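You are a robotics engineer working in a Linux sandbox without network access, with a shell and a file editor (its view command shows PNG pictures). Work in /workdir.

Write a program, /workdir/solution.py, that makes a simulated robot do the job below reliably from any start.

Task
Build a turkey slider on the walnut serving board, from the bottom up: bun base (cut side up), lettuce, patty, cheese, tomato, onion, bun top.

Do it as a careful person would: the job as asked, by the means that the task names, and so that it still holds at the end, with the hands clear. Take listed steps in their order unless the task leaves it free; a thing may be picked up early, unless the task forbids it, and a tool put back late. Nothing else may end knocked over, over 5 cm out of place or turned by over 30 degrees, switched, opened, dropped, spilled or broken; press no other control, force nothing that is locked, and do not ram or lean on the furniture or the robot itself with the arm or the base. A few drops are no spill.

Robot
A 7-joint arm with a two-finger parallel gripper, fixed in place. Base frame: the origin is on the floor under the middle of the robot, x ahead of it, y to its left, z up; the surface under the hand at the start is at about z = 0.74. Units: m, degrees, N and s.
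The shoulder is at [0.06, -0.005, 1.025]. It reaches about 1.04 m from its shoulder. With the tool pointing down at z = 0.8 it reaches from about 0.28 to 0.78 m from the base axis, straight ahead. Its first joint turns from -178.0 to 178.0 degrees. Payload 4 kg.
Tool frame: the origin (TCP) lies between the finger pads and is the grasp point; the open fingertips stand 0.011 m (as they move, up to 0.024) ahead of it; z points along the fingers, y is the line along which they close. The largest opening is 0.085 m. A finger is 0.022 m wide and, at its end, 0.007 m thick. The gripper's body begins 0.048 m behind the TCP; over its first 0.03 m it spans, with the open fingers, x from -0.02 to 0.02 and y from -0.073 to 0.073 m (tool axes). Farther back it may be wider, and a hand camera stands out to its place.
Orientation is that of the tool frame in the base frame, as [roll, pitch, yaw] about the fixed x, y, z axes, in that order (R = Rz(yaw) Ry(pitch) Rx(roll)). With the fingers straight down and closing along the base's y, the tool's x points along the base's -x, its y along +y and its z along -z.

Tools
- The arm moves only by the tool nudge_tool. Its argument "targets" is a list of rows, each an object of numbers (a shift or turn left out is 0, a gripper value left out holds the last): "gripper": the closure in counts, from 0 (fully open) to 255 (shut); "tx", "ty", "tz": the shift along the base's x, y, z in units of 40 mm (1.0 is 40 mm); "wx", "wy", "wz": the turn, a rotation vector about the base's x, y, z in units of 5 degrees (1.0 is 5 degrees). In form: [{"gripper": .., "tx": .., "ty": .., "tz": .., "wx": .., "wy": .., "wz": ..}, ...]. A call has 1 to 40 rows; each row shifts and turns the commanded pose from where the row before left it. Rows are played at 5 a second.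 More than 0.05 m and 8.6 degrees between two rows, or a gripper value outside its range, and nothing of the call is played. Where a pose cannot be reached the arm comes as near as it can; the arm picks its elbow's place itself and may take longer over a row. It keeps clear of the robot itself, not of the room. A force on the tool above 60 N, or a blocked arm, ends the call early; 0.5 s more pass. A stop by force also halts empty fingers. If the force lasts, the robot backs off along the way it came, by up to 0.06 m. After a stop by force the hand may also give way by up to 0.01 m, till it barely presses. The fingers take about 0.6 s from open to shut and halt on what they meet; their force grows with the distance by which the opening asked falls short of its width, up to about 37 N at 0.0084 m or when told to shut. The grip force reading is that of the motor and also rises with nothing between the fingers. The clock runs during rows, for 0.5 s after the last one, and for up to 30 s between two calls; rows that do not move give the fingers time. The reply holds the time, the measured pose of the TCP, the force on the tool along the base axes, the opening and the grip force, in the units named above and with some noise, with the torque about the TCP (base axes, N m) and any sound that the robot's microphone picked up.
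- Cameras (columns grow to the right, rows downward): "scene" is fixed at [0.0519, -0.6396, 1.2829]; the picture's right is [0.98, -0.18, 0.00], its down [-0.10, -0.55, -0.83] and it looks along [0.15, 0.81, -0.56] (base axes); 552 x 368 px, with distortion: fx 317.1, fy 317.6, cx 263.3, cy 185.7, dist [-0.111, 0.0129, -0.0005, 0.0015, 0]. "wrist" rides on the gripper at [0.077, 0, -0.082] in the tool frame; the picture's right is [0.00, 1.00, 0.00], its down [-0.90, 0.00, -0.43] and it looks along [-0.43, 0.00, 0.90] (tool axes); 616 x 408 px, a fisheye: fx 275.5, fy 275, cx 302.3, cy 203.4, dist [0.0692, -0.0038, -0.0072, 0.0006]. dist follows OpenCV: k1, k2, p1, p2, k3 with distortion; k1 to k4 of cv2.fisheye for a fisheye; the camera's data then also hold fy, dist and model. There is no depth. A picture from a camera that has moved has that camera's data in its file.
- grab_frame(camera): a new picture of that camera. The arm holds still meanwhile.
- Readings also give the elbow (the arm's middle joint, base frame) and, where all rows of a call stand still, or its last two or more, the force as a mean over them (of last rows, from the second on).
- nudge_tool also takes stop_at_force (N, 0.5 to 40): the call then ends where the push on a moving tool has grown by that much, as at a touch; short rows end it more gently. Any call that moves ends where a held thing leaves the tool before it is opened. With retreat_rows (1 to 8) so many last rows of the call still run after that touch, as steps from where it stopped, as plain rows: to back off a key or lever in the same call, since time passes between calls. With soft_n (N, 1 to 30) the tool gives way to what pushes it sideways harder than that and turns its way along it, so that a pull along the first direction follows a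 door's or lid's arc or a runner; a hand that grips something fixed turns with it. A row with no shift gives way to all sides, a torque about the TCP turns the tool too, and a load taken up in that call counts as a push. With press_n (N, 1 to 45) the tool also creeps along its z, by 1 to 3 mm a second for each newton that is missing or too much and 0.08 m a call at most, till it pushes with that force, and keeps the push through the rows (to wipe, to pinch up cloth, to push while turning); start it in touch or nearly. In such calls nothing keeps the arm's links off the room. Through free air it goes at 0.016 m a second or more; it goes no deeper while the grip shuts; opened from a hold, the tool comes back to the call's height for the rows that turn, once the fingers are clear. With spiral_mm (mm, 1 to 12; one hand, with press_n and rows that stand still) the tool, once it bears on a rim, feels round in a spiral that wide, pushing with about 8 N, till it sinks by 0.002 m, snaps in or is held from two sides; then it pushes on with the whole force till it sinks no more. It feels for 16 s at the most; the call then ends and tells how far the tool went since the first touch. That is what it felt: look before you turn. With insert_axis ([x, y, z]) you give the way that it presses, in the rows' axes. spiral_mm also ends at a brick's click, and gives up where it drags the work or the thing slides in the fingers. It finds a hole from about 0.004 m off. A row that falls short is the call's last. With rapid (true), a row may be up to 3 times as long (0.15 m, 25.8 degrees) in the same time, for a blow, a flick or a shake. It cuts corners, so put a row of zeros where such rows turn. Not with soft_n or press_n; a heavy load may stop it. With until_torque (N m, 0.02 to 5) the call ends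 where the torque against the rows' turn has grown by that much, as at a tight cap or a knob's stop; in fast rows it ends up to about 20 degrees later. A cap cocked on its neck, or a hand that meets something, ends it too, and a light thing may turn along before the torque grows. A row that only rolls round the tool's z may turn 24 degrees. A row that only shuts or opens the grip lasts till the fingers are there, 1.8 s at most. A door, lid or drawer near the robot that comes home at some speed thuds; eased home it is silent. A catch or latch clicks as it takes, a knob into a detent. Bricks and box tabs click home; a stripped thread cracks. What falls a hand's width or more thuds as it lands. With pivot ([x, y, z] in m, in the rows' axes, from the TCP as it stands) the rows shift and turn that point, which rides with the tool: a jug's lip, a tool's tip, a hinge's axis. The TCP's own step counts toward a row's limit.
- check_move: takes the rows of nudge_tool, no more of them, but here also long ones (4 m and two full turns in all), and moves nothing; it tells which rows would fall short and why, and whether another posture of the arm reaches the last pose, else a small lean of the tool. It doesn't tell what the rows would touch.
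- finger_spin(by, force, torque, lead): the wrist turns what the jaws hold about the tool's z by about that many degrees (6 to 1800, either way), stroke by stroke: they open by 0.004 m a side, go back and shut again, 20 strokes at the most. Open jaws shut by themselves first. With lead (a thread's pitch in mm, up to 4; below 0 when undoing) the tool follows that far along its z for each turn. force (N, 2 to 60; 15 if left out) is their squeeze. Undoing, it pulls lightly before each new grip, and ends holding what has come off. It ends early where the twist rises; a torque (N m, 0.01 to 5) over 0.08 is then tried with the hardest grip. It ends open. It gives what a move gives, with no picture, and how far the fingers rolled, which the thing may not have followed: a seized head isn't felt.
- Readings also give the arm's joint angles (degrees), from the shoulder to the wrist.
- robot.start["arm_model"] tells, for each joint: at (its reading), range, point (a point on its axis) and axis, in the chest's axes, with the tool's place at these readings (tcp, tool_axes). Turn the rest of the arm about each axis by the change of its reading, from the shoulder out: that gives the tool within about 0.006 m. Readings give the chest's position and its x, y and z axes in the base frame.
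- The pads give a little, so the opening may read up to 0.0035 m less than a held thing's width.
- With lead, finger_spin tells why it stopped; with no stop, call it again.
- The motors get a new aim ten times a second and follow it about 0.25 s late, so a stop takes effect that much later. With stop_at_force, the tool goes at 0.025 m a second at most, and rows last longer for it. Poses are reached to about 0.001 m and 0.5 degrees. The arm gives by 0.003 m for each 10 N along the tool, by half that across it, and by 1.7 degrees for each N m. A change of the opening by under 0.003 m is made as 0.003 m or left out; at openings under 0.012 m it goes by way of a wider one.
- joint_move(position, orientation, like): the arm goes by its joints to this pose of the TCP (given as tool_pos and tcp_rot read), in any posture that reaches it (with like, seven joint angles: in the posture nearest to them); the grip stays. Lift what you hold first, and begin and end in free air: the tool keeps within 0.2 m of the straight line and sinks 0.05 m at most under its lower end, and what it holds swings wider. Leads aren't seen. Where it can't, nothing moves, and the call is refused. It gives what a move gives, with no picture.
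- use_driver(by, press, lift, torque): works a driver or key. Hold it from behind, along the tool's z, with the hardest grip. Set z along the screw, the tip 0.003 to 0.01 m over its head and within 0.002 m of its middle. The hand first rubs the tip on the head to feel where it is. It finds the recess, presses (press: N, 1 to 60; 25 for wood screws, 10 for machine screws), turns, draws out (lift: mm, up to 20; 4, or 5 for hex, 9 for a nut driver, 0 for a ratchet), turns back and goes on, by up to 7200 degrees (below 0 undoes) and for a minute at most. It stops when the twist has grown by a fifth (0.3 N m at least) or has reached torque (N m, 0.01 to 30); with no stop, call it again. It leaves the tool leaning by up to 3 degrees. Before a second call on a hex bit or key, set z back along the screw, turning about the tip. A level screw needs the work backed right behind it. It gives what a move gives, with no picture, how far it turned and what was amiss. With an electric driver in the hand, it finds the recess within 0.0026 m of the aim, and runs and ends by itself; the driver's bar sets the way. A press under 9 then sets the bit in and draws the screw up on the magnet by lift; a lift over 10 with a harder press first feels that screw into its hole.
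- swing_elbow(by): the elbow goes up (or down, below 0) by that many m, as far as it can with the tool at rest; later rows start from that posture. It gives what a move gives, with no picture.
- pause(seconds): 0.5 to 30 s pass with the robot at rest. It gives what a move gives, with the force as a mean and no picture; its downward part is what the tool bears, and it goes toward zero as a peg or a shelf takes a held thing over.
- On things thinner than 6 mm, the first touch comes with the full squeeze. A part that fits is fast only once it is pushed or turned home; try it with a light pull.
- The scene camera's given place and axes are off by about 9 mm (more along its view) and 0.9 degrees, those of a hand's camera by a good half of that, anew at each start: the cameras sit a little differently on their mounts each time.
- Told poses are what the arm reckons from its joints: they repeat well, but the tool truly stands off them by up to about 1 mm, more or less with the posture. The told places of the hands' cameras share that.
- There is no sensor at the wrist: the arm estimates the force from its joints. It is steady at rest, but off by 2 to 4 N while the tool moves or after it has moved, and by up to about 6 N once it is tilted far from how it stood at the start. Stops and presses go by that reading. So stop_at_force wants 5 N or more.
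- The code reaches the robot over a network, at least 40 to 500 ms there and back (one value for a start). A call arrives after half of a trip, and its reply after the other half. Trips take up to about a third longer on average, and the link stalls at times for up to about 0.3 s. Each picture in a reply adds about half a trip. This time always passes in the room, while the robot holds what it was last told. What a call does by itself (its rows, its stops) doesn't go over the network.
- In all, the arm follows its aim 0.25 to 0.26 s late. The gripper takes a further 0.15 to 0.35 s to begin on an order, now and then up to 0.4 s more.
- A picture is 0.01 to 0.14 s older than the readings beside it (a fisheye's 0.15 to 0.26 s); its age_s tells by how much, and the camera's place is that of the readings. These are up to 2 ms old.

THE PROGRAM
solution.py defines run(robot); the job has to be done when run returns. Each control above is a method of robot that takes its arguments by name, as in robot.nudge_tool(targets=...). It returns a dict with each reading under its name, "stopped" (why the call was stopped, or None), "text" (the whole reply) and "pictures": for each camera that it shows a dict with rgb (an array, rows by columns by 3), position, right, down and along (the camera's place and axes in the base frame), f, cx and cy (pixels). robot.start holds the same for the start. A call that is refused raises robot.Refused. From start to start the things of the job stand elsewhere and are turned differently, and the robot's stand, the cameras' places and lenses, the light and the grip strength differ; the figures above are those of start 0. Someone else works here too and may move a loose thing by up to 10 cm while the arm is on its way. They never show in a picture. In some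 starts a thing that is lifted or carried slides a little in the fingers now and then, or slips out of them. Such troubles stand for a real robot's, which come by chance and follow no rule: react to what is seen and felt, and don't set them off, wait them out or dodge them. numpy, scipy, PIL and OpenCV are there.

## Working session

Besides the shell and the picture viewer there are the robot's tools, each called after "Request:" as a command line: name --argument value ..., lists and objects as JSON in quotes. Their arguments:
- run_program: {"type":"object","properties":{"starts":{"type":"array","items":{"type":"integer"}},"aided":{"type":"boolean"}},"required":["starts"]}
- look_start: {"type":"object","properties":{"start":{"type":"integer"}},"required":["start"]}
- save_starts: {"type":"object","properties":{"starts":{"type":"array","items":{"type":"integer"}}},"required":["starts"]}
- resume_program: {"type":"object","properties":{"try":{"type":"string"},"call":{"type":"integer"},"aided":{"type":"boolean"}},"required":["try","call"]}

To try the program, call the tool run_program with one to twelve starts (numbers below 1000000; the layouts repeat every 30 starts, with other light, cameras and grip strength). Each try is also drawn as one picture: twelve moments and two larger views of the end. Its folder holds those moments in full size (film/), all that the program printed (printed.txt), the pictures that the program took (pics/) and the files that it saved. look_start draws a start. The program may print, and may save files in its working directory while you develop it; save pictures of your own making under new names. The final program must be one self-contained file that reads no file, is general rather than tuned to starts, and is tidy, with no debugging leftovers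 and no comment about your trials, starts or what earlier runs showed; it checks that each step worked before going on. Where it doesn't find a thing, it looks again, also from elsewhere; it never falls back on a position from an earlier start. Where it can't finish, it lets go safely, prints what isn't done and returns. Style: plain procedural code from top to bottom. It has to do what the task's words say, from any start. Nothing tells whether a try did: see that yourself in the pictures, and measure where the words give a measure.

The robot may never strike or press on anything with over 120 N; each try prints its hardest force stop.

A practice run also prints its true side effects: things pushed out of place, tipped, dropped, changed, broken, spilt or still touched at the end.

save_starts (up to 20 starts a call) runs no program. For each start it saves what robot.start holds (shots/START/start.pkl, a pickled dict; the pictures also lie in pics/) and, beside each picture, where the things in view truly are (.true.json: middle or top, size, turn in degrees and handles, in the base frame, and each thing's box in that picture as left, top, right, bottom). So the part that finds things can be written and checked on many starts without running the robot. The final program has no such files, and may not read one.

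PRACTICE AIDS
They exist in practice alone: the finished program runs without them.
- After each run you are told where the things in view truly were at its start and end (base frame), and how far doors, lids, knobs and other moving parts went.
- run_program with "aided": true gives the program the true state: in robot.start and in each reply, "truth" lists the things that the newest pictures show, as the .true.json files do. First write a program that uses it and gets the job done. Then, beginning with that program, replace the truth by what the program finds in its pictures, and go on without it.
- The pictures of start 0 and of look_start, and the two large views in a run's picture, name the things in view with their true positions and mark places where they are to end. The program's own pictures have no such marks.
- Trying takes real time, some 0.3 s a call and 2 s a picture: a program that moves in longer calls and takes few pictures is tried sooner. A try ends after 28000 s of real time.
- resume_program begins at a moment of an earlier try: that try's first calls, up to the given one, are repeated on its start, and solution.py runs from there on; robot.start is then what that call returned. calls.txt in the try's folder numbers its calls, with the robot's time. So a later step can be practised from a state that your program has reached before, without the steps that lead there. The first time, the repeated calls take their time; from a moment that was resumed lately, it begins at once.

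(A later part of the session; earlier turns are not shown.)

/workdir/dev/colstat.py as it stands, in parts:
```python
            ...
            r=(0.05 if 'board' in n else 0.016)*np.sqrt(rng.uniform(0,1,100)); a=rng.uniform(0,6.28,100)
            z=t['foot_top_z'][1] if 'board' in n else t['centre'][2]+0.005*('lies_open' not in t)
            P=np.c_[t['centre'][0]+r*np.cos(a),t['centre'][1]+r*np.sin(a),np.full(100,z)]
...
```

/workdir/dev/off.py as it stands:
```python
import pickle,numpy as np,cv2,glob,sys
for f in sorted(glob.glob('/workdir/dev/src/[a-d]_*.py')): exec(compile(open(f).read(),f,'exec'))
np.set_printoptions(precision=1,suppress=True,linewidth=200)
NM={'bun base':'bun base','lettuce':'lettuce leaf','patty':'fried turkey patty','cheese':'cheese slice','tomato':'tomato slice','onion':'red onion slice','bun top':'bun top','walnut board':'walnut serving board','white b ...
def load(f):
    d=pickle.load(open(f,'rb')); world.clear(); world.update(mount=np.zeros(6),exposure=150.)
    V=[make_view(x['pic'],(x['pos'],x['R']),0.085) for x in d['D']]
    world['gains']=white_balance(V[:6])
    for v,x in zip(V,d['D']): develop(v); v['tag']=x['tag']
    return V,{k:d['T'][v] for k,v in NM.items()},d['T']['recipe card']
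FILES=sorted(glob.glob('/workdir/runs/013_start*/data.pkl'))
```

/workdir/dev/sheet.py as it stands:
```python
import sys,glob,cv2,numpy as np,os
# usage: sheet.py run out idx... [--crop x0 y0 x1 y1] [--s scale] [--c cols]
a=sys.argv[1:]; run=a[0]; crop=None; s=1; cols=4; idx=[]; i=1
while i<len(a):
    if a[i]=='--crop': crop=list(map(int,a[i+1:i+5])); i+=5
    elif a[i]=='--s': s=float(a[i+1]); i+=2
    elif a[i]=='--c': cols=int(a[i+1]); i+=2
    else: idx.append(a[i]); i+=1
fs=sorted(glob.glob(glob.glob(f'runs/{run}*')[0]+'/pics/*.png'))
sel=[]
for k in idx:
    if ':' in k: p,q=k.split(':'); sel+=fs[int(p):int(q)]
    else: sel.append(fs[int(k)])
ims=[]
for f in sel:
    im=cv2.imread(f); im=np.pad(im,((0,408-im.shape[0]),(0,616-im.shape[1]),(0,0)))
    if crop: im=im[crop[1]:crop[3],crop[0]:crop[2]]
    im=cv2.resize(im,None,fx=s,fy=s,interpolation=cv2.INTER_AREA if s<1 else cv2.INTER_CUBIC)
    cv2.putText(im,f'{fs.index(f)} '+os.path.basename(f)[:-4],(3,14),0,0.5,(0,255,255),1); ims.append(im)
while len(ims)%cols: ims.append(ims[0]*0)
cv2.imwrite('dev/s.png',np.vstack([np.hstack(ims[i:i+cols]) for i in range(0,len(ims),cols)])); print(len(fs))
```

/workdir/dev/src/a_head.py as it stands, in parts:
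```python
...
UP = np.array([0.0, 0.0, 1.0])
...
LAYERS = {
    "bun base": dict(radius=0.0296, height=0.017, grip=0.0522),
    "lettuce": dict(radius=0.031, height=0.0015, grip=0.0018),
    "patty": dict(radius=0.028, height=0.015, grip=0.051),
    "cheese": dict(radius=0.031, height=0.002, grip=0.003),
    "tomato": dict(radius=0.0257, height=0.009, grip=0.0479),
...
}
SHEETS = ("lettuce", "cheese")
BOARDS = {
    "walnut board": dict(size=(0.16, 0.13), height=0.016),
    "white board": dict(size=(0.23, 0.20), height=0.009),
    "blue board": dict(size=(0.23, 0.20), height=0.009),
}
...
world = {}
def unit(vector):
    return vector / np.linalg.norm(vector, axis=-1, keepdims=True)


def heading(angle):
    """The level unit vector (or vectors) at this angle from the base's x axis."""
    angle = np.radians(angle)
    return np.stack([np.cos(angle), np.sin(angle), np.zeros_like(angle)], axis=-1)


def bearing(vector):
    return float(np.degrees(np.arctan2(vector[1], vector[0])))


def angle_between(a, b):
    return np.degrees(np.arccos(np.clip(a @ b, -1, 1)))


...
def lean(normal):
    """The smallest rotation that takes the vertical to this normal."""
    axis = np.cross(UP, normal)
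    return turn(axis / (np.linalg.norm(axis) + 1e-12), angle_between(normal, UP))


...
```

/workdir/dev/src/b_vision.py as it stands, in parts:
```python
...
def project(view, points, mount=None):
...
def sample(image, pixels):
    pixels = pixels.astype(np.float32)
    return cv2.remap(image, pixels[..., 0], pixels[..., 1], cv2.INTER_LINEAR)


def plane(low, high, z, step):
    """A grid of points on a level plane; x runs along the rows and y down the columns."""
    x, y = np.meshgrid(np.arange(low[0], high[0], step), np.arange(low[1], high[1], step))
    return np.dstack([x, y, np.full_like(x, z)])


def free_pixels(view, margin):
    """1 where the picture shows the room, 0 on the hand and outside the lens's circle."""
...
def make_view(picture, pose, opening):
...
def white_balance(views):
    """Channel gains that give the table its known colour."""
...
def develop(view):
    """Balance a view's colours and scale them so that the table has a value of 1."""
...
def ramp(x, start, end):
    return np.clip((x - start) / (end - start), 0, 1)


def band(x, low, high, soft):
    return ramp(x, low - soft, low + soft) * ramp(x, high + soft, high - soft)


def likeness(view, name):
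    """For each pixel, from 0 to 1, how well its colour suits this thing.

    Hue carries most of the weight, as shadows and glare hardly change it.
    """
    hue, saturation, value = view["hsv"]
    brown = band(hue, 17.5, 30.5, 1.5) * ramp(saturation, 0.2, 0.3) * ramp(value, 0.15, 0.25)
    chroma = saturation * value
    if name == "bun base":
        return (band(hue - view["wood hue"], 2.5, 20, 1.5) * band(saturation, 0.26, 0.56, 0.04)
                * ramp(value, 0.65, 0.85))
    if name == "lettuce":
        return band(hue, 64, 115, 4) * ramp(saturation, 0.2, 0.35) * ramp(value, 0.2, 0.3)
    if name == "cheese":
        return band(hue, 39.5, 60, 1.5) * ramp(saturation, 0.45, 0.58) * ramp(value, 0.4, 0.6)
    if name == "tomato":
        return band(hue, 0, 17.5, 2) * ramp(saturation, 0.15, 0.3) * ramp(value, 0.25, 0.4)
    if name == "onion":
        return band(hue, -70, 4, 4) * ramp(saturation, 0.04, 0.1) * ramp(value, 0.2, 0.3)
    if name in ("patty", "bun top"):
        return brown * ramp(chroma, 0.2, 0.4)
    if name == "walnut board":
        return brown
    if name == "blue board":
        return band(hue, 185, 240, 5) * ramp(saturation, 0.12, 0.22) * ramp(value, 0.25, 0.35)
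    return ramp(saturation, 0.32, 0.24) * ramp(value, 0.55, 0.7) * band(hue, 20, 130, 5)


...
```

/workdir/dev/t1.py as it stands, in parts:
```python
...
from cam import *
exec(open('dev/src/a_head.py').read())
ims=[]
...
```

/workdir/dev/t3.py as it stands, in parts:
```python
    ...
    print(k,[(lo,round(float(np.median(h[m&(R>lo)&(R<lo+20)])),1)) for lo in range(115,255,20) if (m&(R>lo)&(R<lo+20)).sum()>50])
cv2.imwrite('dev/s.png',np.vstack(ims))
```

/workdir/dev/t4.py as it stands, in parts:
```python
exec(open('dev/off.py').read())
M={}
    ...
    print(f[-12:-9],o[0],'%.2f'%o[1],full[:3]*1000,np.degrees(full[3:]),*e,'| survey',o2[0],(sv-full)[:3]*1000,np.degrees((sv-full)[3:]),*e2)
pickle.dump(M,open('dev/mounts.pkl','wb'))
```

```bash
cd /workdir; python3 - <<'E'
s=open('dev/src/a_head.py').read()
s=s.replace('''SHEETS = (''','''# Circles (radius, height above the middle) whose hull is the outline that a picture shows.
RIMS = {
    "bun base": [(0.0288, 0.0085)],
    "patty": [(0.025, -0.0075), (0.028, -0.004), (0.028, 0.004), (0.025, 0.0075)],
    "tomato": [(0.0257, -0.0045), (0.0257, 0.0045)],
    "onion": [(0.0237, -0.004), (0.0237, 0.004)],
    "bun top": [(0.0298 * np.cos(a), 0.024 * np.sin(a) - 0.01) for a in np.linspace(-0.15, 1.4, 9)],
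}
SHEETS = (''')
open('dev/src/a_head.py','w').write(s)
E
cat >> dev/src/c_find.py <<'E'


def outline(view, name, centre, normal, directions):
    """The points of a round thing's outline that lie farthest along each picture direction."""
    circle = heading(np.arange(0, 360, 5.0))
    rims = np.vstack([radius * circle + height * UP for radius, height in RIMS[name]])
    pixels = project(view, centre + rims @ lean(normal).T)
    return pixels[np.argmax(directions @ pixels.T, axis=1)]


def edges(view, name, points, directions, reach):
    """Search across an expected outline for the real one; returns its points and which are clear."""
    offsets = np.arange(-reach - 6, reach + 6.1, 0.5)
    pixels = points[:, None] + offsets[:, None] * directions[:, None]
    match = sample(likeness(view, name), pixels)
    step = cv2.filter2D(match, -1, np.float32([[1 / 10] * 10 + [0] + [-1 / 10] * 10]))
    liking = step * (np.abs(offsets) <= reach) - 0.15 * (offsets / reach) ** 2
    rough = np.argmax(liking, axis=1)
    colours = np.log(sample(view["rgb"], pixels) + 0.05)
    if name == "bun base":
        change = np.gradient(colours[..., 0] - colours[..., 1], axis=1)
    else:
        change = np.linalg.norm(np.gradient(colours - 0.8 * colours.mean(axis=2, keepdims=True),
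                                            axis=1), axis=2)
    fine = np.argmax(change * np.exp(-((offsets - offsets[rough, None]) / 4) ** 2), axis=1)
    rays = np.arange(len(points))
    free = sample(view["free"], points[:, None])[:, 0] > 0.99
    return pixels[rays, fine], free & (step[rays, rough] > 0.3), free


def fit_disc(views, name, centre, normal=UP, stiffness=1.0):
    """Fit a round thing's middle and normal to its outline in the views.

    Stiffness says how firmly the given height and normal are believed. Also returns the
    share of the outline that matches, in the view where it matches worst.
    """
    directions = heading(np.arange(0, 360, 6.0))[:, :2]
    start = np.append(centre, normal[:2])
    belief = stiffness * np.array([0, 0, 1 / 0.01, 1 / 0.3, 1 / 0.3])

    def shape(x):
        return x[:3], np.append(x[3:], np.sqrt(max(1 - x[3:] @ x[3:], 0.01)))

    def gaps(x):
        return [np.sum((outline(view, name, *shape(x), directions) - points) * directions, axis=1)
                for view, (points, _, _) in zip(views, found)]

    def errors(x):
        return np.concatenate([(x - start) * belief,
                               *[gap[clear] for gap, (_, clear, _) in zip(gaps(x), found)]])

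    x = start
    for reach in (16, 8, 4):
        found = [edges(view, name, outline(view, name, *shape(x), directions), directions, reach)
                 for view in views]
        x = least_squares(errors, x, loss="soft_l1", f_scale=0.7, x_scale=[0.001] * 3 + [0.05] * 2,
                          max_nfev=25).x
    quality = min(np.sum(clear & (np.abs(gap) < 2.5)) / max(free.sum(), 30)
                  for gap, (_, clear, free) in zip(gaps(x), found))
    return *shape(x), quality
E
cat > dev/t5.py <<'E'
exec(open('dev/off.py').read())
from scipy.optimize import linprog
M=pickle.load(open('dev/mounts.pkl','rb'))
def hmap(T,P):
    h=np.full(len(P),0.74)
    for n in BOARDS:
        t=T[n]; a=np.radians(t['yaw']); A=np.array([[np.cos(a),np.sin(a)],[-np.sin(a),np.cos(a)]])
        h[(np.abs((P-t['centre'][:2])@A.T)<np.array(t['size'][:2])/2).all(1)]=t['foot_top_z'][1]
    return h
def rest(T,n):
    c=np.array(T[n]['centre']); r=LAYERS[n]['radius']*0.97; g=plane((-r,-r),(r,r),0,0.0007)[...,:2].reshape(-1,2); g=g[np.hypot(*g.T)<r]
    x=linprog([1,0,0],A_ub=-np.c_[np.ones(len(g)),g],b_ub=-hmap(T,g+c[:2]),bounds=[(None,None)]*3).x
    return unit(np.array([-x[1],-x[2],1]))
def ta(n): return '%4.1f@%4.0f'%(angle_between(n,UP),bearing(n))
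names=sys.argv[1:] or list(RIMS); rows=[]
D=[(f,*load(f),dict(world)) for f in FILES]
for n in names:
  print(n); E=[]
  for f,V,T,card,w in D:
    world.update(w); world['mount']=M[f]
    vs=[v for v in V if v['tag']==NM[n]]
    for v in vs: v['free']=free_pixels(v,4)
    t=np.array(T[n]['centre']); c,nn,q=fit_disc(vs,n,t+[0.003,-0.002,0.004])
    E.append(c-t); print('  ',f[-12:-9],(c-t)*1000,ta(nn),'rest',ta(rest(T,n)),'err %.1f q %.2f'%(angle_between(nn,rest(T,n)),q),'z',t[2],T[n]['top_z'])
    row=[]
    dirs=heading(np.arange(0,360,6.))[:,:2]
    for v in vs[:2]:
        o=outline(v,n,c,nn,dirs); p,ok,_=edges(v,n,o,dirs,4); m=o.mean(0).round()
        im=cv2.resize(cv2.getRectSubPix(np.clip(v['rgb']*150,0,255).astype(np.uint8),(111,111),tuple(map(float,m))),None,fx=2.8,fy=2.8,interpolation=cv2.INTER_CUBIC)
        for a,b,k in zip(o,p,ok):
            cv2.circle(im,tuple(np.round((a-m+55.5)*2.8-0.5).astype(int)),0,(255,255,255),-1)
            cv2.circle(im,tuple(np.round((b-m+55.5)*2.8-0.5).astype(int)),1,(0,255,0) if k else (0,0,255),-1)
        row.append(im)
    rows.append(np.hstack(row))
  print('   mean',np.mean(E,0)*1000,'sd',np.std(E,0)*1000)
cv2.imwrite('dev/s.png',np.vstack([np.hstack(rows[i:i+3]) for i in range(0,12,3)])[...,::-1])
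E
time python3 dev/t5.py
```

```text
Shell command timed out.
Tool interaction exceeded 880.0 seconds.
```

View /workdir/dev/s.png

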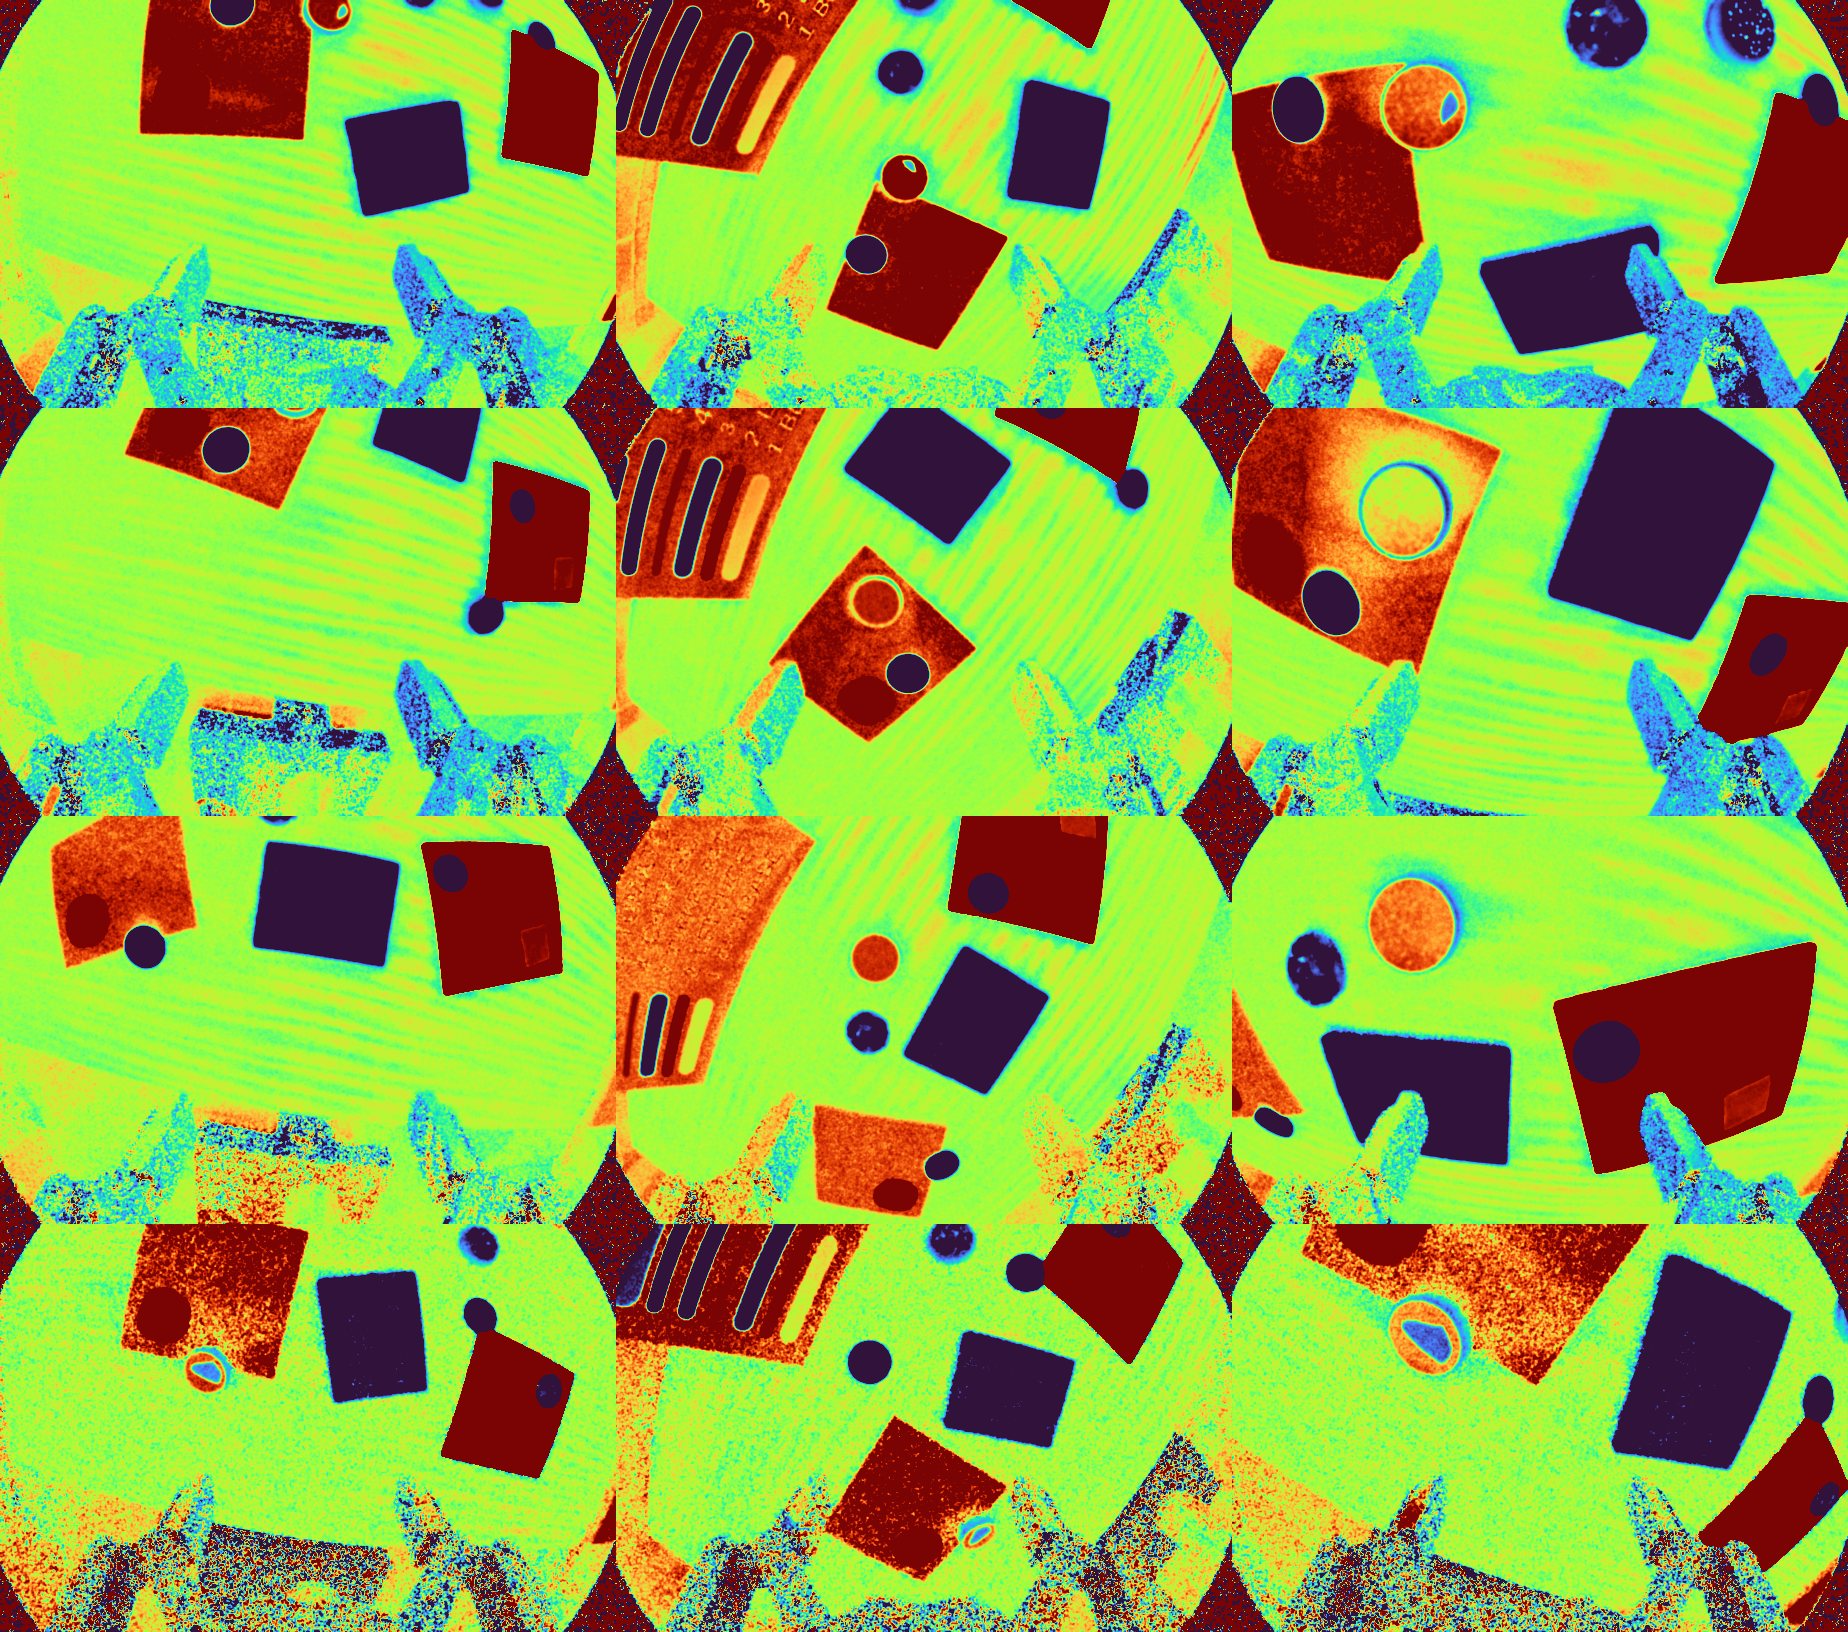

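```bash

```

```text
(no output)
```

```bash
cd /workdir; pkill -f t5.py; cat > dev/prep.py <<'E'
exec(open('dev/off.py').read())
M=pickle.load(open('dev/mounts.pkl','rb'))
for n in RIMS: 
    out=[]
    for f in FILES:
        d=pickle.load(open(f,'rb')); world.clear(); world.update(mount=np.zeros(6),exposure=150.)
        g=white_balance([make_view(x['pic'],(x['pos'],x['R']),0.085) for x in d['D'][:6]])
        out.append((f[-12:-9],g,M[f],[x for x in d['D'] if x['tag']==NM[n]],{k:d['T'][v] for k,v in NM.items()}))
    pickle.dump(out,open('dev/set_%s.pkl'%n.replace(' ','_'),'wb'))
E
timeout 200 python3 dev/prep.py
python3 - <<'E'
s=open('/workdir/dev/t5.py').read()
s=s.replace("D=[(f,*load(f),dict(world)) for f in FILES]\n","")
s=s.replace('''  for f,V,T,card,w in D:
    world.update(w); world['mount']=M[f]
    vs=[v for v in V if v['tag']==NM[n]]
    for v in vs: v['free']=free_pixels(v,4)
''','''  for f,g,m,X,T in pickle.load(open('dev/set_%s.pkl'%n.replace(' ','_'),'rb')):
    world.update(gains=g,mount=m,exposure=150.)
    vs=[make_view(x['pic'],(x['pos'],x['R']),0.085) for x in X]
    for v in vs: develop(v)
''').replace("f[-12:-9]","f").replace("rest(T,n)),'err %.1f q %.2f'%(angle_between(nn,rest(T,n)),q)","rr),'err %.1f q %.2f'%(angle_between(nn,rr),q)").replace("E.append(c-t);","rr=rest(T,n); E.append(c-t);").replace("0,0.0007)","0,0.001)")
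open('/workdir/dev/t5.py','w').write(s)
E
time timeout 200 python3 dev/t5.py
```

```text
bun base
   120 [ 1.3 -0.1 -0.7] 16.5@   0 rest 11.8@  -0 err 4.6 q 1.00 z 0.755 0.769
   121 [ 0.9 -1.1 -1.4]  0.7@  47 rest  0.0@   0 err 0.7 q 1.00 z 0.749 0.757
   125 [ 0.6 -0.  -1.7] 20.4@ 176 rest 15.3@ 177 err 5.0 q 1.00 z 0.757 0.773
   128 [ 0.2 -1.6 -1.9] 15.9@  -9 rest 12.0@ -11 err 4.0 q 1.00 z 0.754 0.769
   132 [-0.9 -0.5 -1.2]  2.5@-172 rest  0.0@   0 err 2.5 q 1.00 z 0.758 0.766
   135 [ 1.8 -0.6 -1.3]  0.6@  86 rest  0.0@   0 err 0.6 q 1.00 z 0.749 0.757
   136 [ 0.8 -0.1 -1.2]  0.6@ 151 rest  0.0@   0 err 0.6 q 1.00 z 0.749 0.757
   138 [ 1.   0.4 -1.3] 15.4@  32 rest 12.1@  31 err 3.2 q 1.00 z 0.755 0.769
   139 [-0.  -1.3 -1.2] 13.0@ -78 rest 11.3@ -84 err 2.1 q 1.00 z 0.754 0.768
   140 [ 1.1 -0.5 -0.7] 17.3@-157 rest 12.9@-156 err 4.4 q 1.00 z 0.755 0.77
   144 [ 0.1 -0.2 -1. ]  2.5@-136 rest  0.0@   0 err 2.5 q 0.98 z 0.758 0.766
   146 [ 0.9 -0.3 -1. ]  1.2@ 117 rest  0.0@   0 err 1.2 q 1.00 z 0.749 0.757
   mean [ 0.6 -0.5 -1.2] sd [0.7 0.6 0.3]
patty
   120 [ 0.3 -0.5 -1. ] 17.0@  98 rest 10.4@  82 err 7.6 q 0.87 z 0.752 0.763
   121 [ 0.6 -2.5 -1.2]  4.5@-145 rest  0.0@   0 err 4.5 q 0.78 z 0.747 0.755
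   125 [ 0.4 -1.1 -1.1]  7.0@ 166 rest  0.0@   0 err 7.0 q 0.75 z 0.756 0.764
   128 [-2.6 -0.5 -1.5] 11.6@ 159 rest  0.0@   0 err 11.6 q 0.72 z 0.756 0.764
   132 [-1.1 -0.3 -1.5] 16.1@ 170 rest 11.1@ 180 err 5.5 q 0.75 z 0.752 0.764
   135 [ 0.  -0.2 -1.5] 10.2@ 126 rest  0.0@   0 err 10.2 q 0.63 z 0.756 0.764
   136 [-0.9 -0.5 -1.7]  4.1@-136 rest  0.0@   0 err 4.1 q 0.75 z 0.747 0.755
   138 [ 0.2  0.8 -1.7]  2.3@ 124 rest  0.0@   0 err 2.3 q 0.80 z 0.756 0.764
   139 [ 0.1 -0.7 -1.3]  8.3@ 124 rest  0.0@   0 err 8.3 q 0.83 z 0.747 0.755
   140 [-0.8  0.  -1.4]  8.0@ 139 rest  0.0@   0 err 8.0 q 0.82 z 0.747 0.755
   144 [-0.9  1.3 -1.5] 12.0@ 124 rest  0.0@   0 err 12.0 q 0.77 z 0.756 0.764
   146 [-1.2 -0.3 -1.8]  9.8@ 151 rest  0.0@   0 err 9.8 q 0.90 z 0.756 0.764
   mean [-0.5 -0.4 -1.4] sd [0.9 0.9 0.2]
tomato
   120 [ 0.9 -0.4 -1.3]  9.3@-139 rest  0.0@   0 err 9.3 q 1.00 z 0.745 0.749
   121 [ 0.7 -1.1 -0.2] 21.9@-156 rest 15.9@-160 err 6.1 q 0.87 z 0.751 0.763
   125 [ 0.7  0.4 -0.9]  8.5@ 161 rest  0.0@   0 err 8.5 q 0.95 z 0.745 0.749
   128 [ 0.5 -1.  -1.5] 18.1@  83 rest 11.8@  79 err 6.4 q 0.95 z 0.749 0.759
   132 [-1.1 -1.2 -0.5]  9.9@-148 rest  0.0@   0 err 9.9 q 0.65 z 0.753 0.758
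   135 [ 1.2 -1.4 -1. ]  8.3@-141 rest  0.0@   0 err 8.3 q 0.92 z 0.745 0.749
   136 [ 0.  -0.3 -1.5]  9.9@ -34 rest  0.0@   0 err 9.9 q 0.70 z 0.753 0.758
   138 [ 1.2 -0.4 -1.2] 17.2@ -58 rest 12.6@ -59 err 4.6 q 0.70 z 0.75 0.759
   139 [-0.1 -0.8  0.1] 11.9@-170 rest  0.0@   0 err 11.9 q 0.85 z 0.753 0.758
   140 [ 0.9 -0.4 -0. ] 17.0@ -58 rest 12.0@ -63 err 5.2 q 0.60 z 0.749 0.759
   144 [-0.8 -1.1  0.5] 10.8@-121 rest  0.0@   0 err 10.8 q 0.70 z 0.753 0.758
   146 [ 1.3 -0.7 -1.4] 20.9@ -86 rest 16.7@ -90 err 4.3 q 0.97 z 0.752 0.763
   mean [ 0.5 -0.7 -0.7] sd [0.8 0.5 0.7]
onion
   120 [ 0.2 -0.4  0.4] 12.6@ 169 rest  0.0@   0 err 12.6 q 0.83 z 0.744 0.748
   121 [ 0.3 -1.4 -0.4]  4.9@ 163 rest  0.0@   0 err 4.9 q 0.90 z 0.753 0.757
   125 [0.4 0.1 0.3] 19.0@  59 rest 13.6@  27 err 10.5 q 0.98 z 0.749 0.759
   128 [-1.3 -0.6  0.1] 10.9@ 142 rest  0.0@   0 err 10.9 q 0.73 z 0.753 0.757
   132 [-1.2  0.2  0.9]  6.0@ 171 rest  0.0@   0 err 6.0 q 0.60 z 0.753 0.757
   135 [ 1.3 -1.  -1.4] 11.3@-101 rest  0.0@   0 err 11.3 q 0.90 z 0.753 0.757
   136 [-0.6  0.3 -0.5] 13.0@-176 rest  0.0@   0 err 13.0 q 0.70 z 0.753 0.757
   138 [ 0.3  0.6 -0.7] 10.6@ 172 rest  0.0@   0 err 10.6 q 0.82 z 0.744 0.748
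   139 [-0.6 -0.7 -1.1] 26.5@   9 rest 16.9@   5 err 9.8 q 1.00 z 0.751 0.761
   140 [-0.2 -0.6  0.3] 13.4@-165 rest  0.0@   0 err 13.4 q 0.92 z 0.744 0.748
   144 [-0.5  0.2 -0.4] 13.8@ -64 rest  0.0@   0 err 13.8 q 0.83 z 0.744 0.748
   146 [ 0.1 -0.3 -0.1] 14.2@ 162 rest  0.0@   0 err 14.2 q 0.87 z 0.744 0.748
   mean [-0.1 -0.3 -0.2] sd [0.7 0.6 0.6]
bun top
   120 [ 3.6 -0.9  3.8] 21.7@   4 rest 11.3@  -7 err 10.8 q 0.90 z 0.757 0.774
   121 [ 3.1 -0.8  3.5] 13.6@  -1 rest  0.0@   0 err 13.6 q 0.85 z 0.752 0.768
   125 [-0.7  1.2  3.3]  8.9@ 152 rest  0.0@   0 err 8.9 q 0.90 z 0.752 0.768
   128 [-1.5  0.9  2.2]  5.4@ 101 rest  0.0@   0 err 5.4 q 0.95 z 0.761 0.777
   132 [4.5 0.7 4.1] 29.3@   8 rest  0.0@   0 err 29.3 q 0.75 z 0.752 0.768
   135 [0.7 0.6 3.4]  8.3@  97 rest  0.0@   0 err 8.3 q 0.88 z 0.752 0.768
   136 [-0.2  2.5  2.8] 10.5@ 114 rest  0.0@   0 err 10.5 q 0.97 z 0.752 0.768
   138 [-0.2  1.3  4.9]  8.5@ 139 rest  0.0@   0 err 8.5 q 0.83 z 0.752 0.768
   139 [-2.   0.9  3. ] 13.0@ 129 rest  0.0@   0 err 13.0 q 0.95 z 0.752 0.768
   140 [ 3.4 -0.5  3.4] 25.9@ -14 rest 12.3@ -25 err 14.0 q 0.97 z 0.758 0.775
   144 [-2.3  1.8  5. ] 11.8@ 129 rest  0.0@   0 err 11.8 q 0.92 z 0.752 0.768
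   146 [ 0.8 -1.   3.7]  1.4@ 178 rest  0.0@   0 err 1.4 q 0.98 z 0.761 0.777
   mean [0.8 0.6 3.6] sd [2.2 1.1 0.8]
real	0m11.384s
user	0m11.282s
sys	0m0.243s
```

View /workdir/dev/s.png

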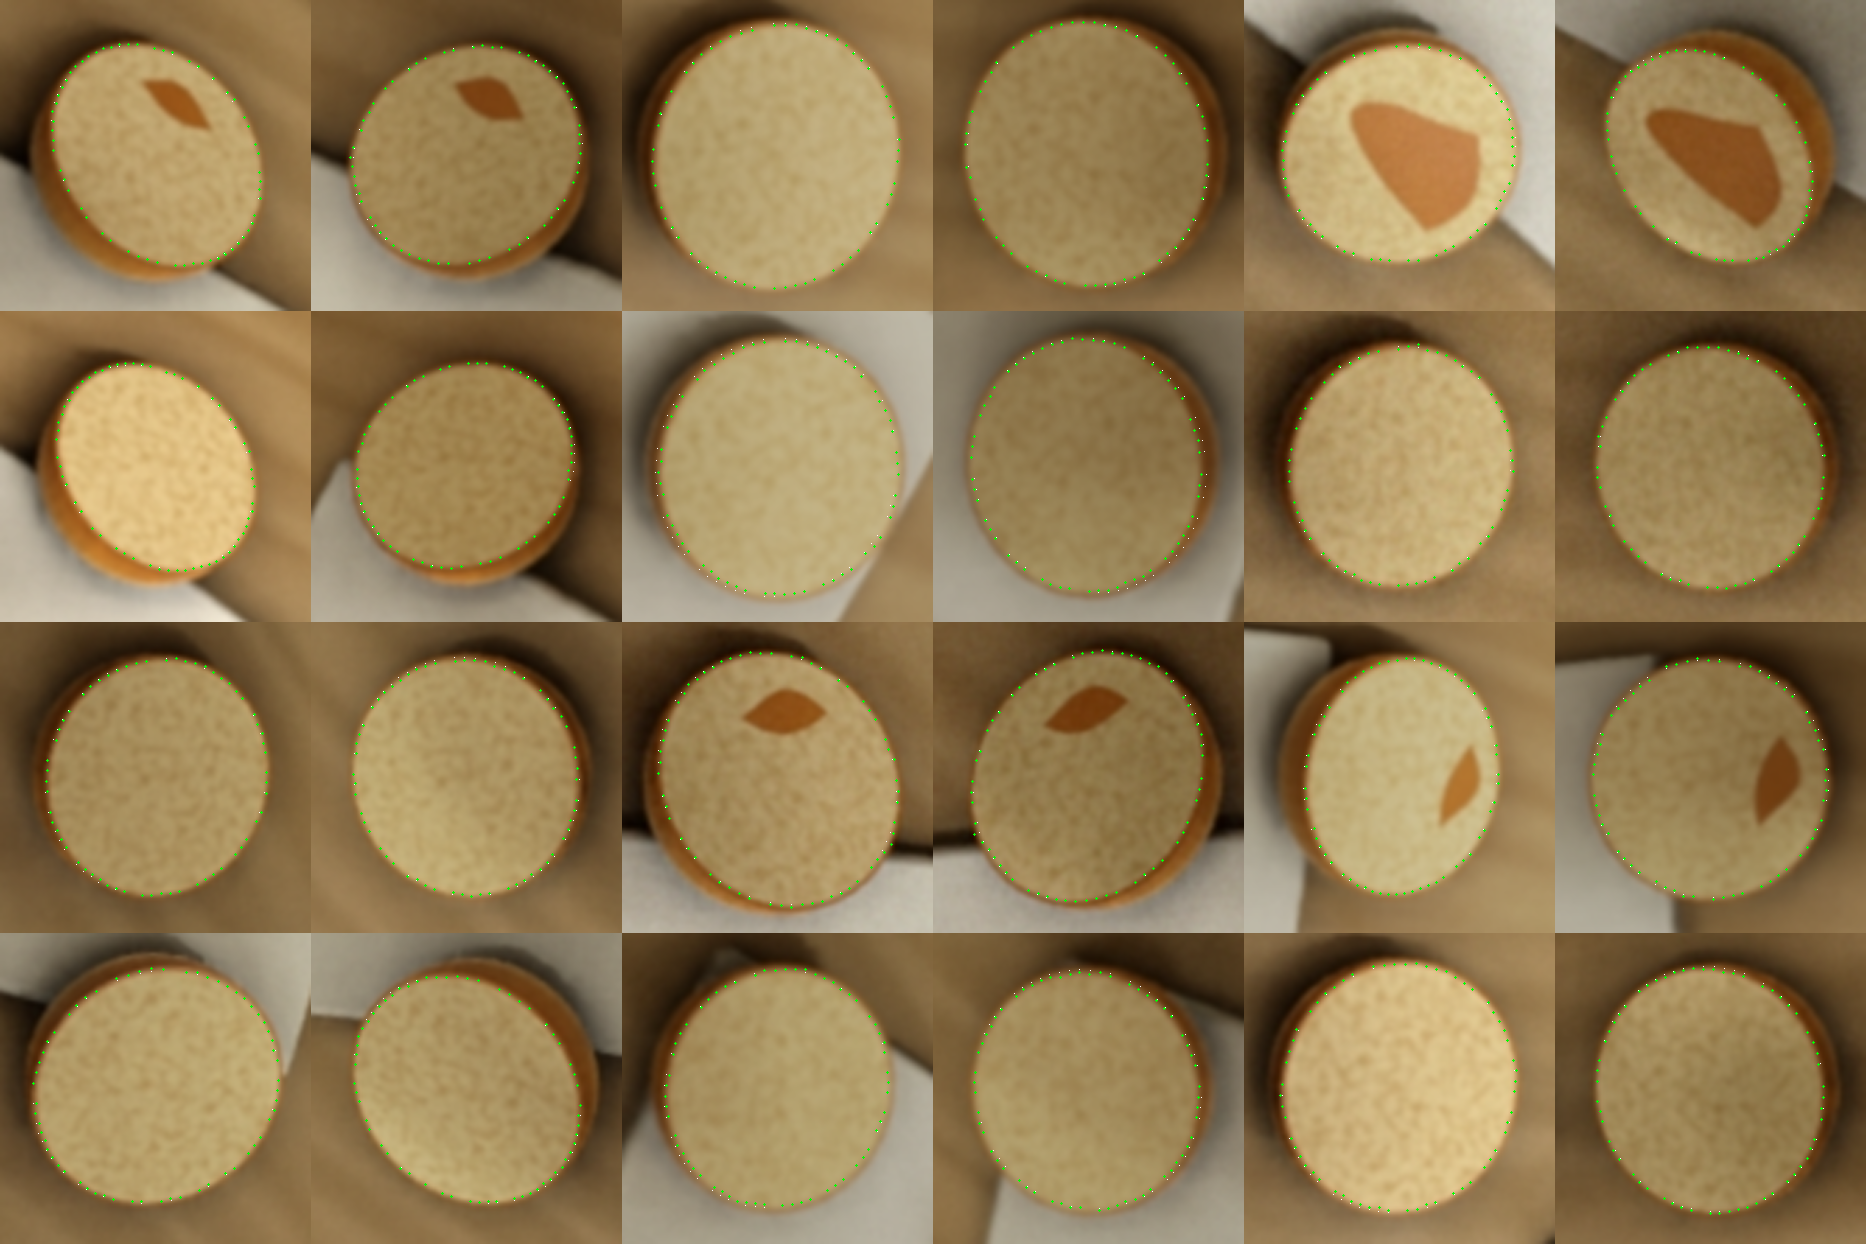

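```bash
cd /workdir; sed -i 's/for i in range(0,12,3)\])/for i in range(0,len(rows),3)])/; s/    rows.append(np.hstack(row))/    if f in ("120","132","140"): rows.append(np.hstack(row))/' dev/t5.py; timeout 200 python3 dev/t5.py patty tomato onion "bun top" >/dev/null
```

```text
(no output)
```

View /workdir/dev/s.png

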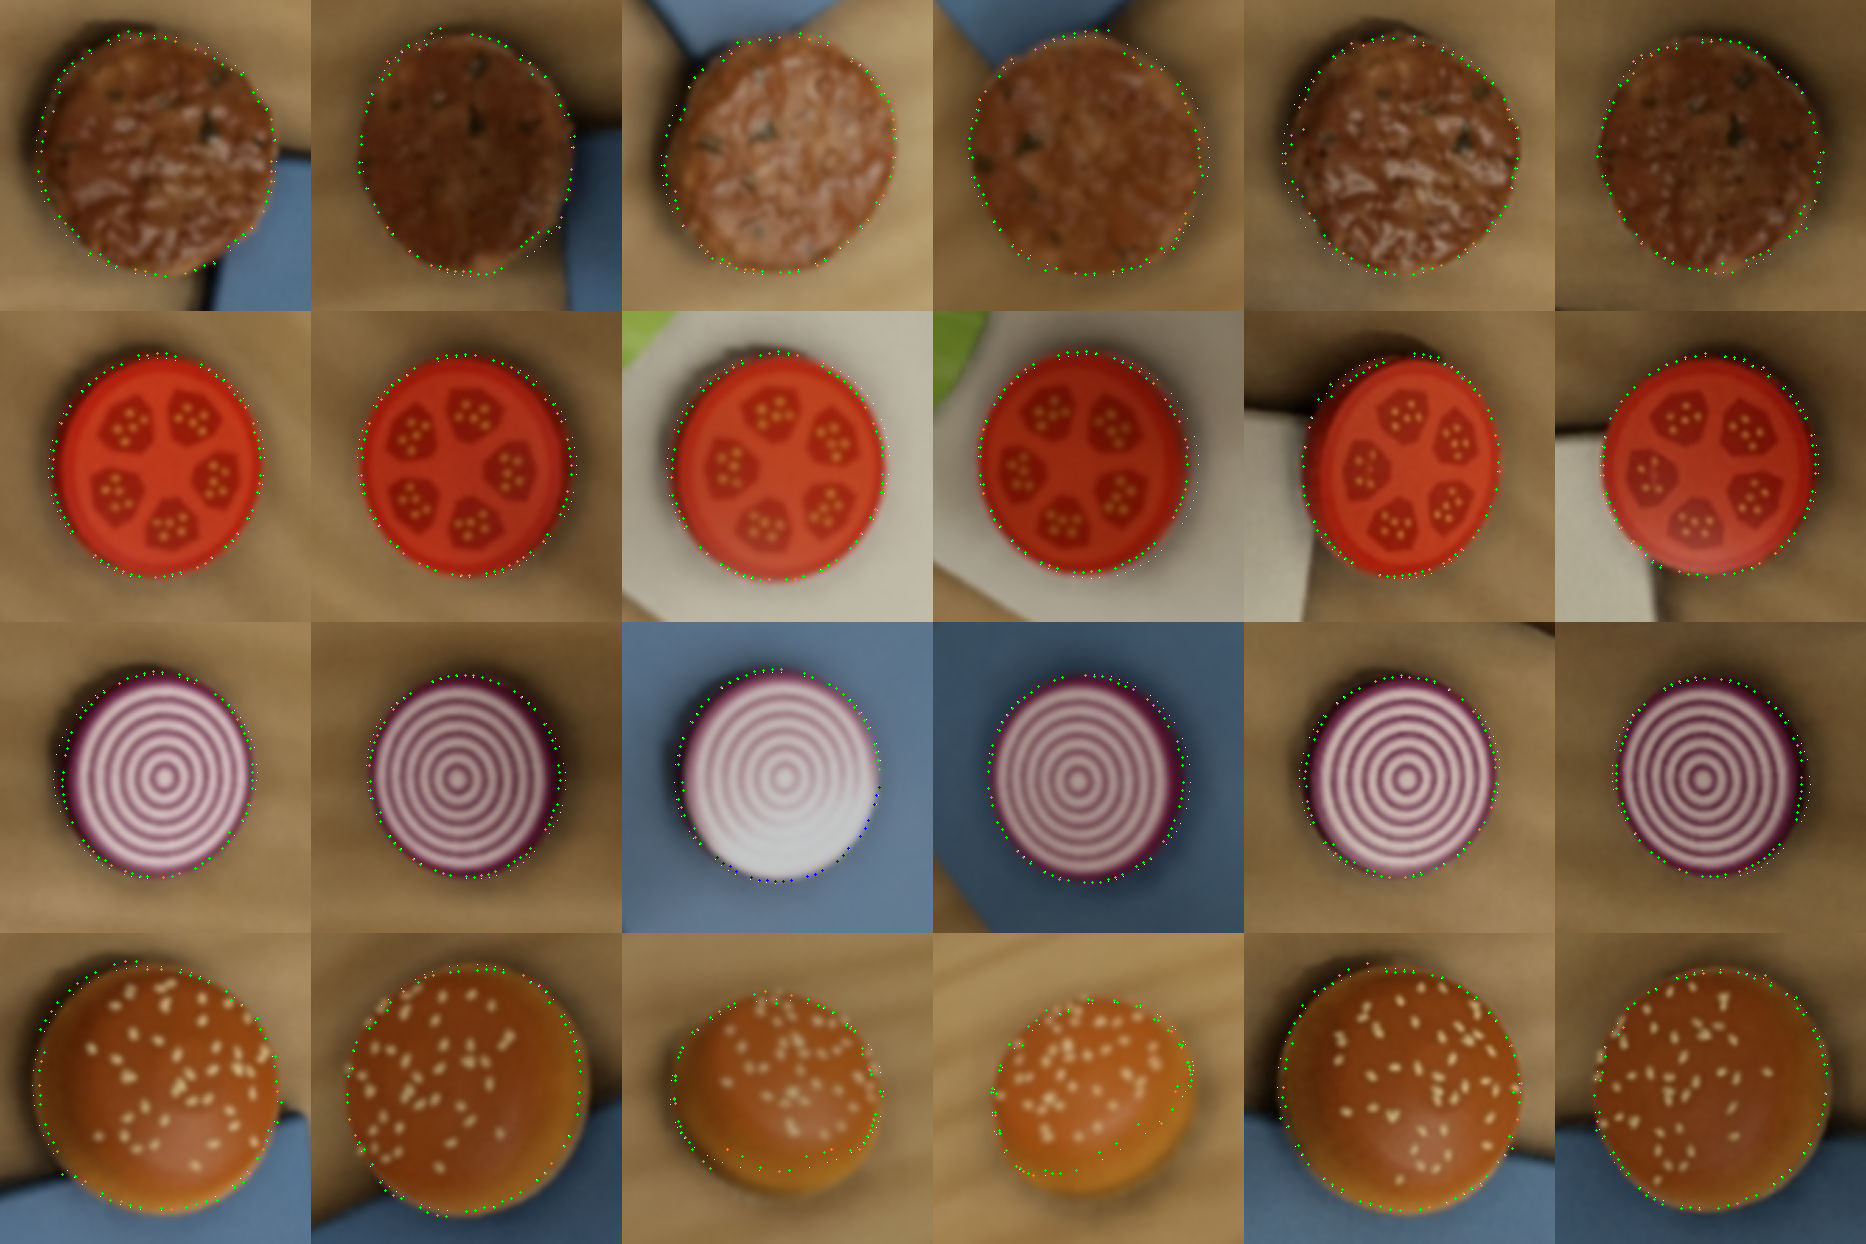

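```bash
cd /workdir; python3 - <<'E'
s=open('dev/src/b_vision.py').read()
s=s.replace('''    if name in ("patty", "bun top"):
        return brown * ramp(chroma, 0.2, 0.4)
''','''    if name == "patty":
        return brown * ramp(chroma, 0.15, 0.35)
    if name == "bun top":
        golden = band(hue, 25, 37.5, 1.5) * ramp(saturation, 0.62, 0.72)
        return np.maximum(brown, golden) * ramp(chroma, 0.2, 0.4)
''')
open('dev/src/b_vision.py','w').write(s)
E
cat > dev/t6.py <<'E'
exec(open('dev/off.py').read())
M=pickle.load(open('dev/mounts.pkl','rb'))
dirs=heading(np.arange(0,360,6.))[:,:2]
np.set_printoptions(precision=2)
RIMS['tomato']=[(0.0245,-0.0045),(0.0253,-0.002),(0.0253,0.002),(0.0245,0.0045)]
RIMS['onion']=[(0.0225,-0.004),(0.0233,-0.002),(0.0233,0.002),(0.0225,0.004)]
RIMS['bun top']=[(0.026,-0.014),(0.0295,-0.009),(0.029,-0.003),(0.026,0.003),(0.02,0.0085),(0.011,0.0125),(0.002,0.014)]
obs={n:[] for n in RIMS}
for f in FILES:
    V,T,card=load(f); world['mount']=M[f]
    for n in RIMS:
        t=np.array(T[n]['centre']); H=LAYERS[n]['height']
        sup=[s for s in (0.74,0.749) if abs(T[n]['top_z']-s-H)<0.0012]
        if not sup: continue
        c=np.array([t[0],t[1],sup[0]+H/2]); L=[]
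        for v in V:
            if np.linalg.norm(v['position']-c)>0.33: continue
            o=outline(v,n,c,UP,dirs); p,ok,fr=edges(v,n,o,dirs,6)
            if fr.all() and ok.mean()>0.7: L.append(({k:v[k] for k in ('position','axes','focal','middle','dist')},p,ok))
        obs[n].append((M[f],c,L))
    del V
for n,O in obs.items():
    R0=np.array(RIMS[n]); k=len(R0)
    def err(x):
        RIMS[n]=list(zip(x[:k],R0[:,1])) if k>1 else [(x[0],x[-1])]; e=[(x[:k]-R0[:,0])*300]
        for i,(m,c,L) in enumerate(O):
            world['mount']=m; cc=c+np.r_[x[k+2*i:k+2*i+2],0]
            for v,p,ok in L: e.append(np.sum((outline(v,n,cc,UP,dirs)-p)*dirs,1)[ok])
        return np.concatenate(e)
    r=least_squares(err,np.r_[R0[:,0],np.zeros(2*len(O)),0.0085],loss='soft_l1',f_scale=0.7,x_scale=0.001,max_nfev=12)
    print(n,len(O),sum(len(o[2]) for o in O),r.x[:k]*1000,R0[:,1]*1000,r.x[-1],'med',np.median(np.abs(r.fun)))
E
time timeout 500 python3 dev/t6.py
```

```text
bun base 6 38 [28.51] [8.5] 0.008049363236020256 med 0.36014966722290076
patty 12 70 [22.53 27.24 26.57 22.62] [-7.5 -4.   4.   7.5] 0.0029921948355280323 med 0.7904370339140201
tomato 10 65 [24.34 25.26 25.56 24.34] [-4.5 -2.   2.   4.5] 0.0085 med 0.5459682811752615
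onion 10 60 [19.95 22.67 23.62 22.73] [-4. -2.  2.  4.] 0.0085 med 0.4059936006818625
bun top 10 51 [27.97 29.99 28.44 26.14 21.76 11.    2.  ] [-14.   -9.   -3.    3.    8.5  12.5  14. ] 0.02125529789477478 med 0.694803348992715
real	0m13.296s
user	0m16.141s
sys	0m0.273s
```

```bash
cd /workdir; ls runs/012_start10 runs/011_start10; cut -c1-170 runs/012_start10/printed.txt | head -40; python3 dev/sheet.py 012_start10 2:14 --c 4 --s 0.7
```

```text
runs/011_start10:
calls.txt
film
film.png
log.txt
pics
printed.txt
solution.py

runs/012_start10:
calls.txt
film
film.png
log.txt
pics
printed.txt
solution.py
14
```

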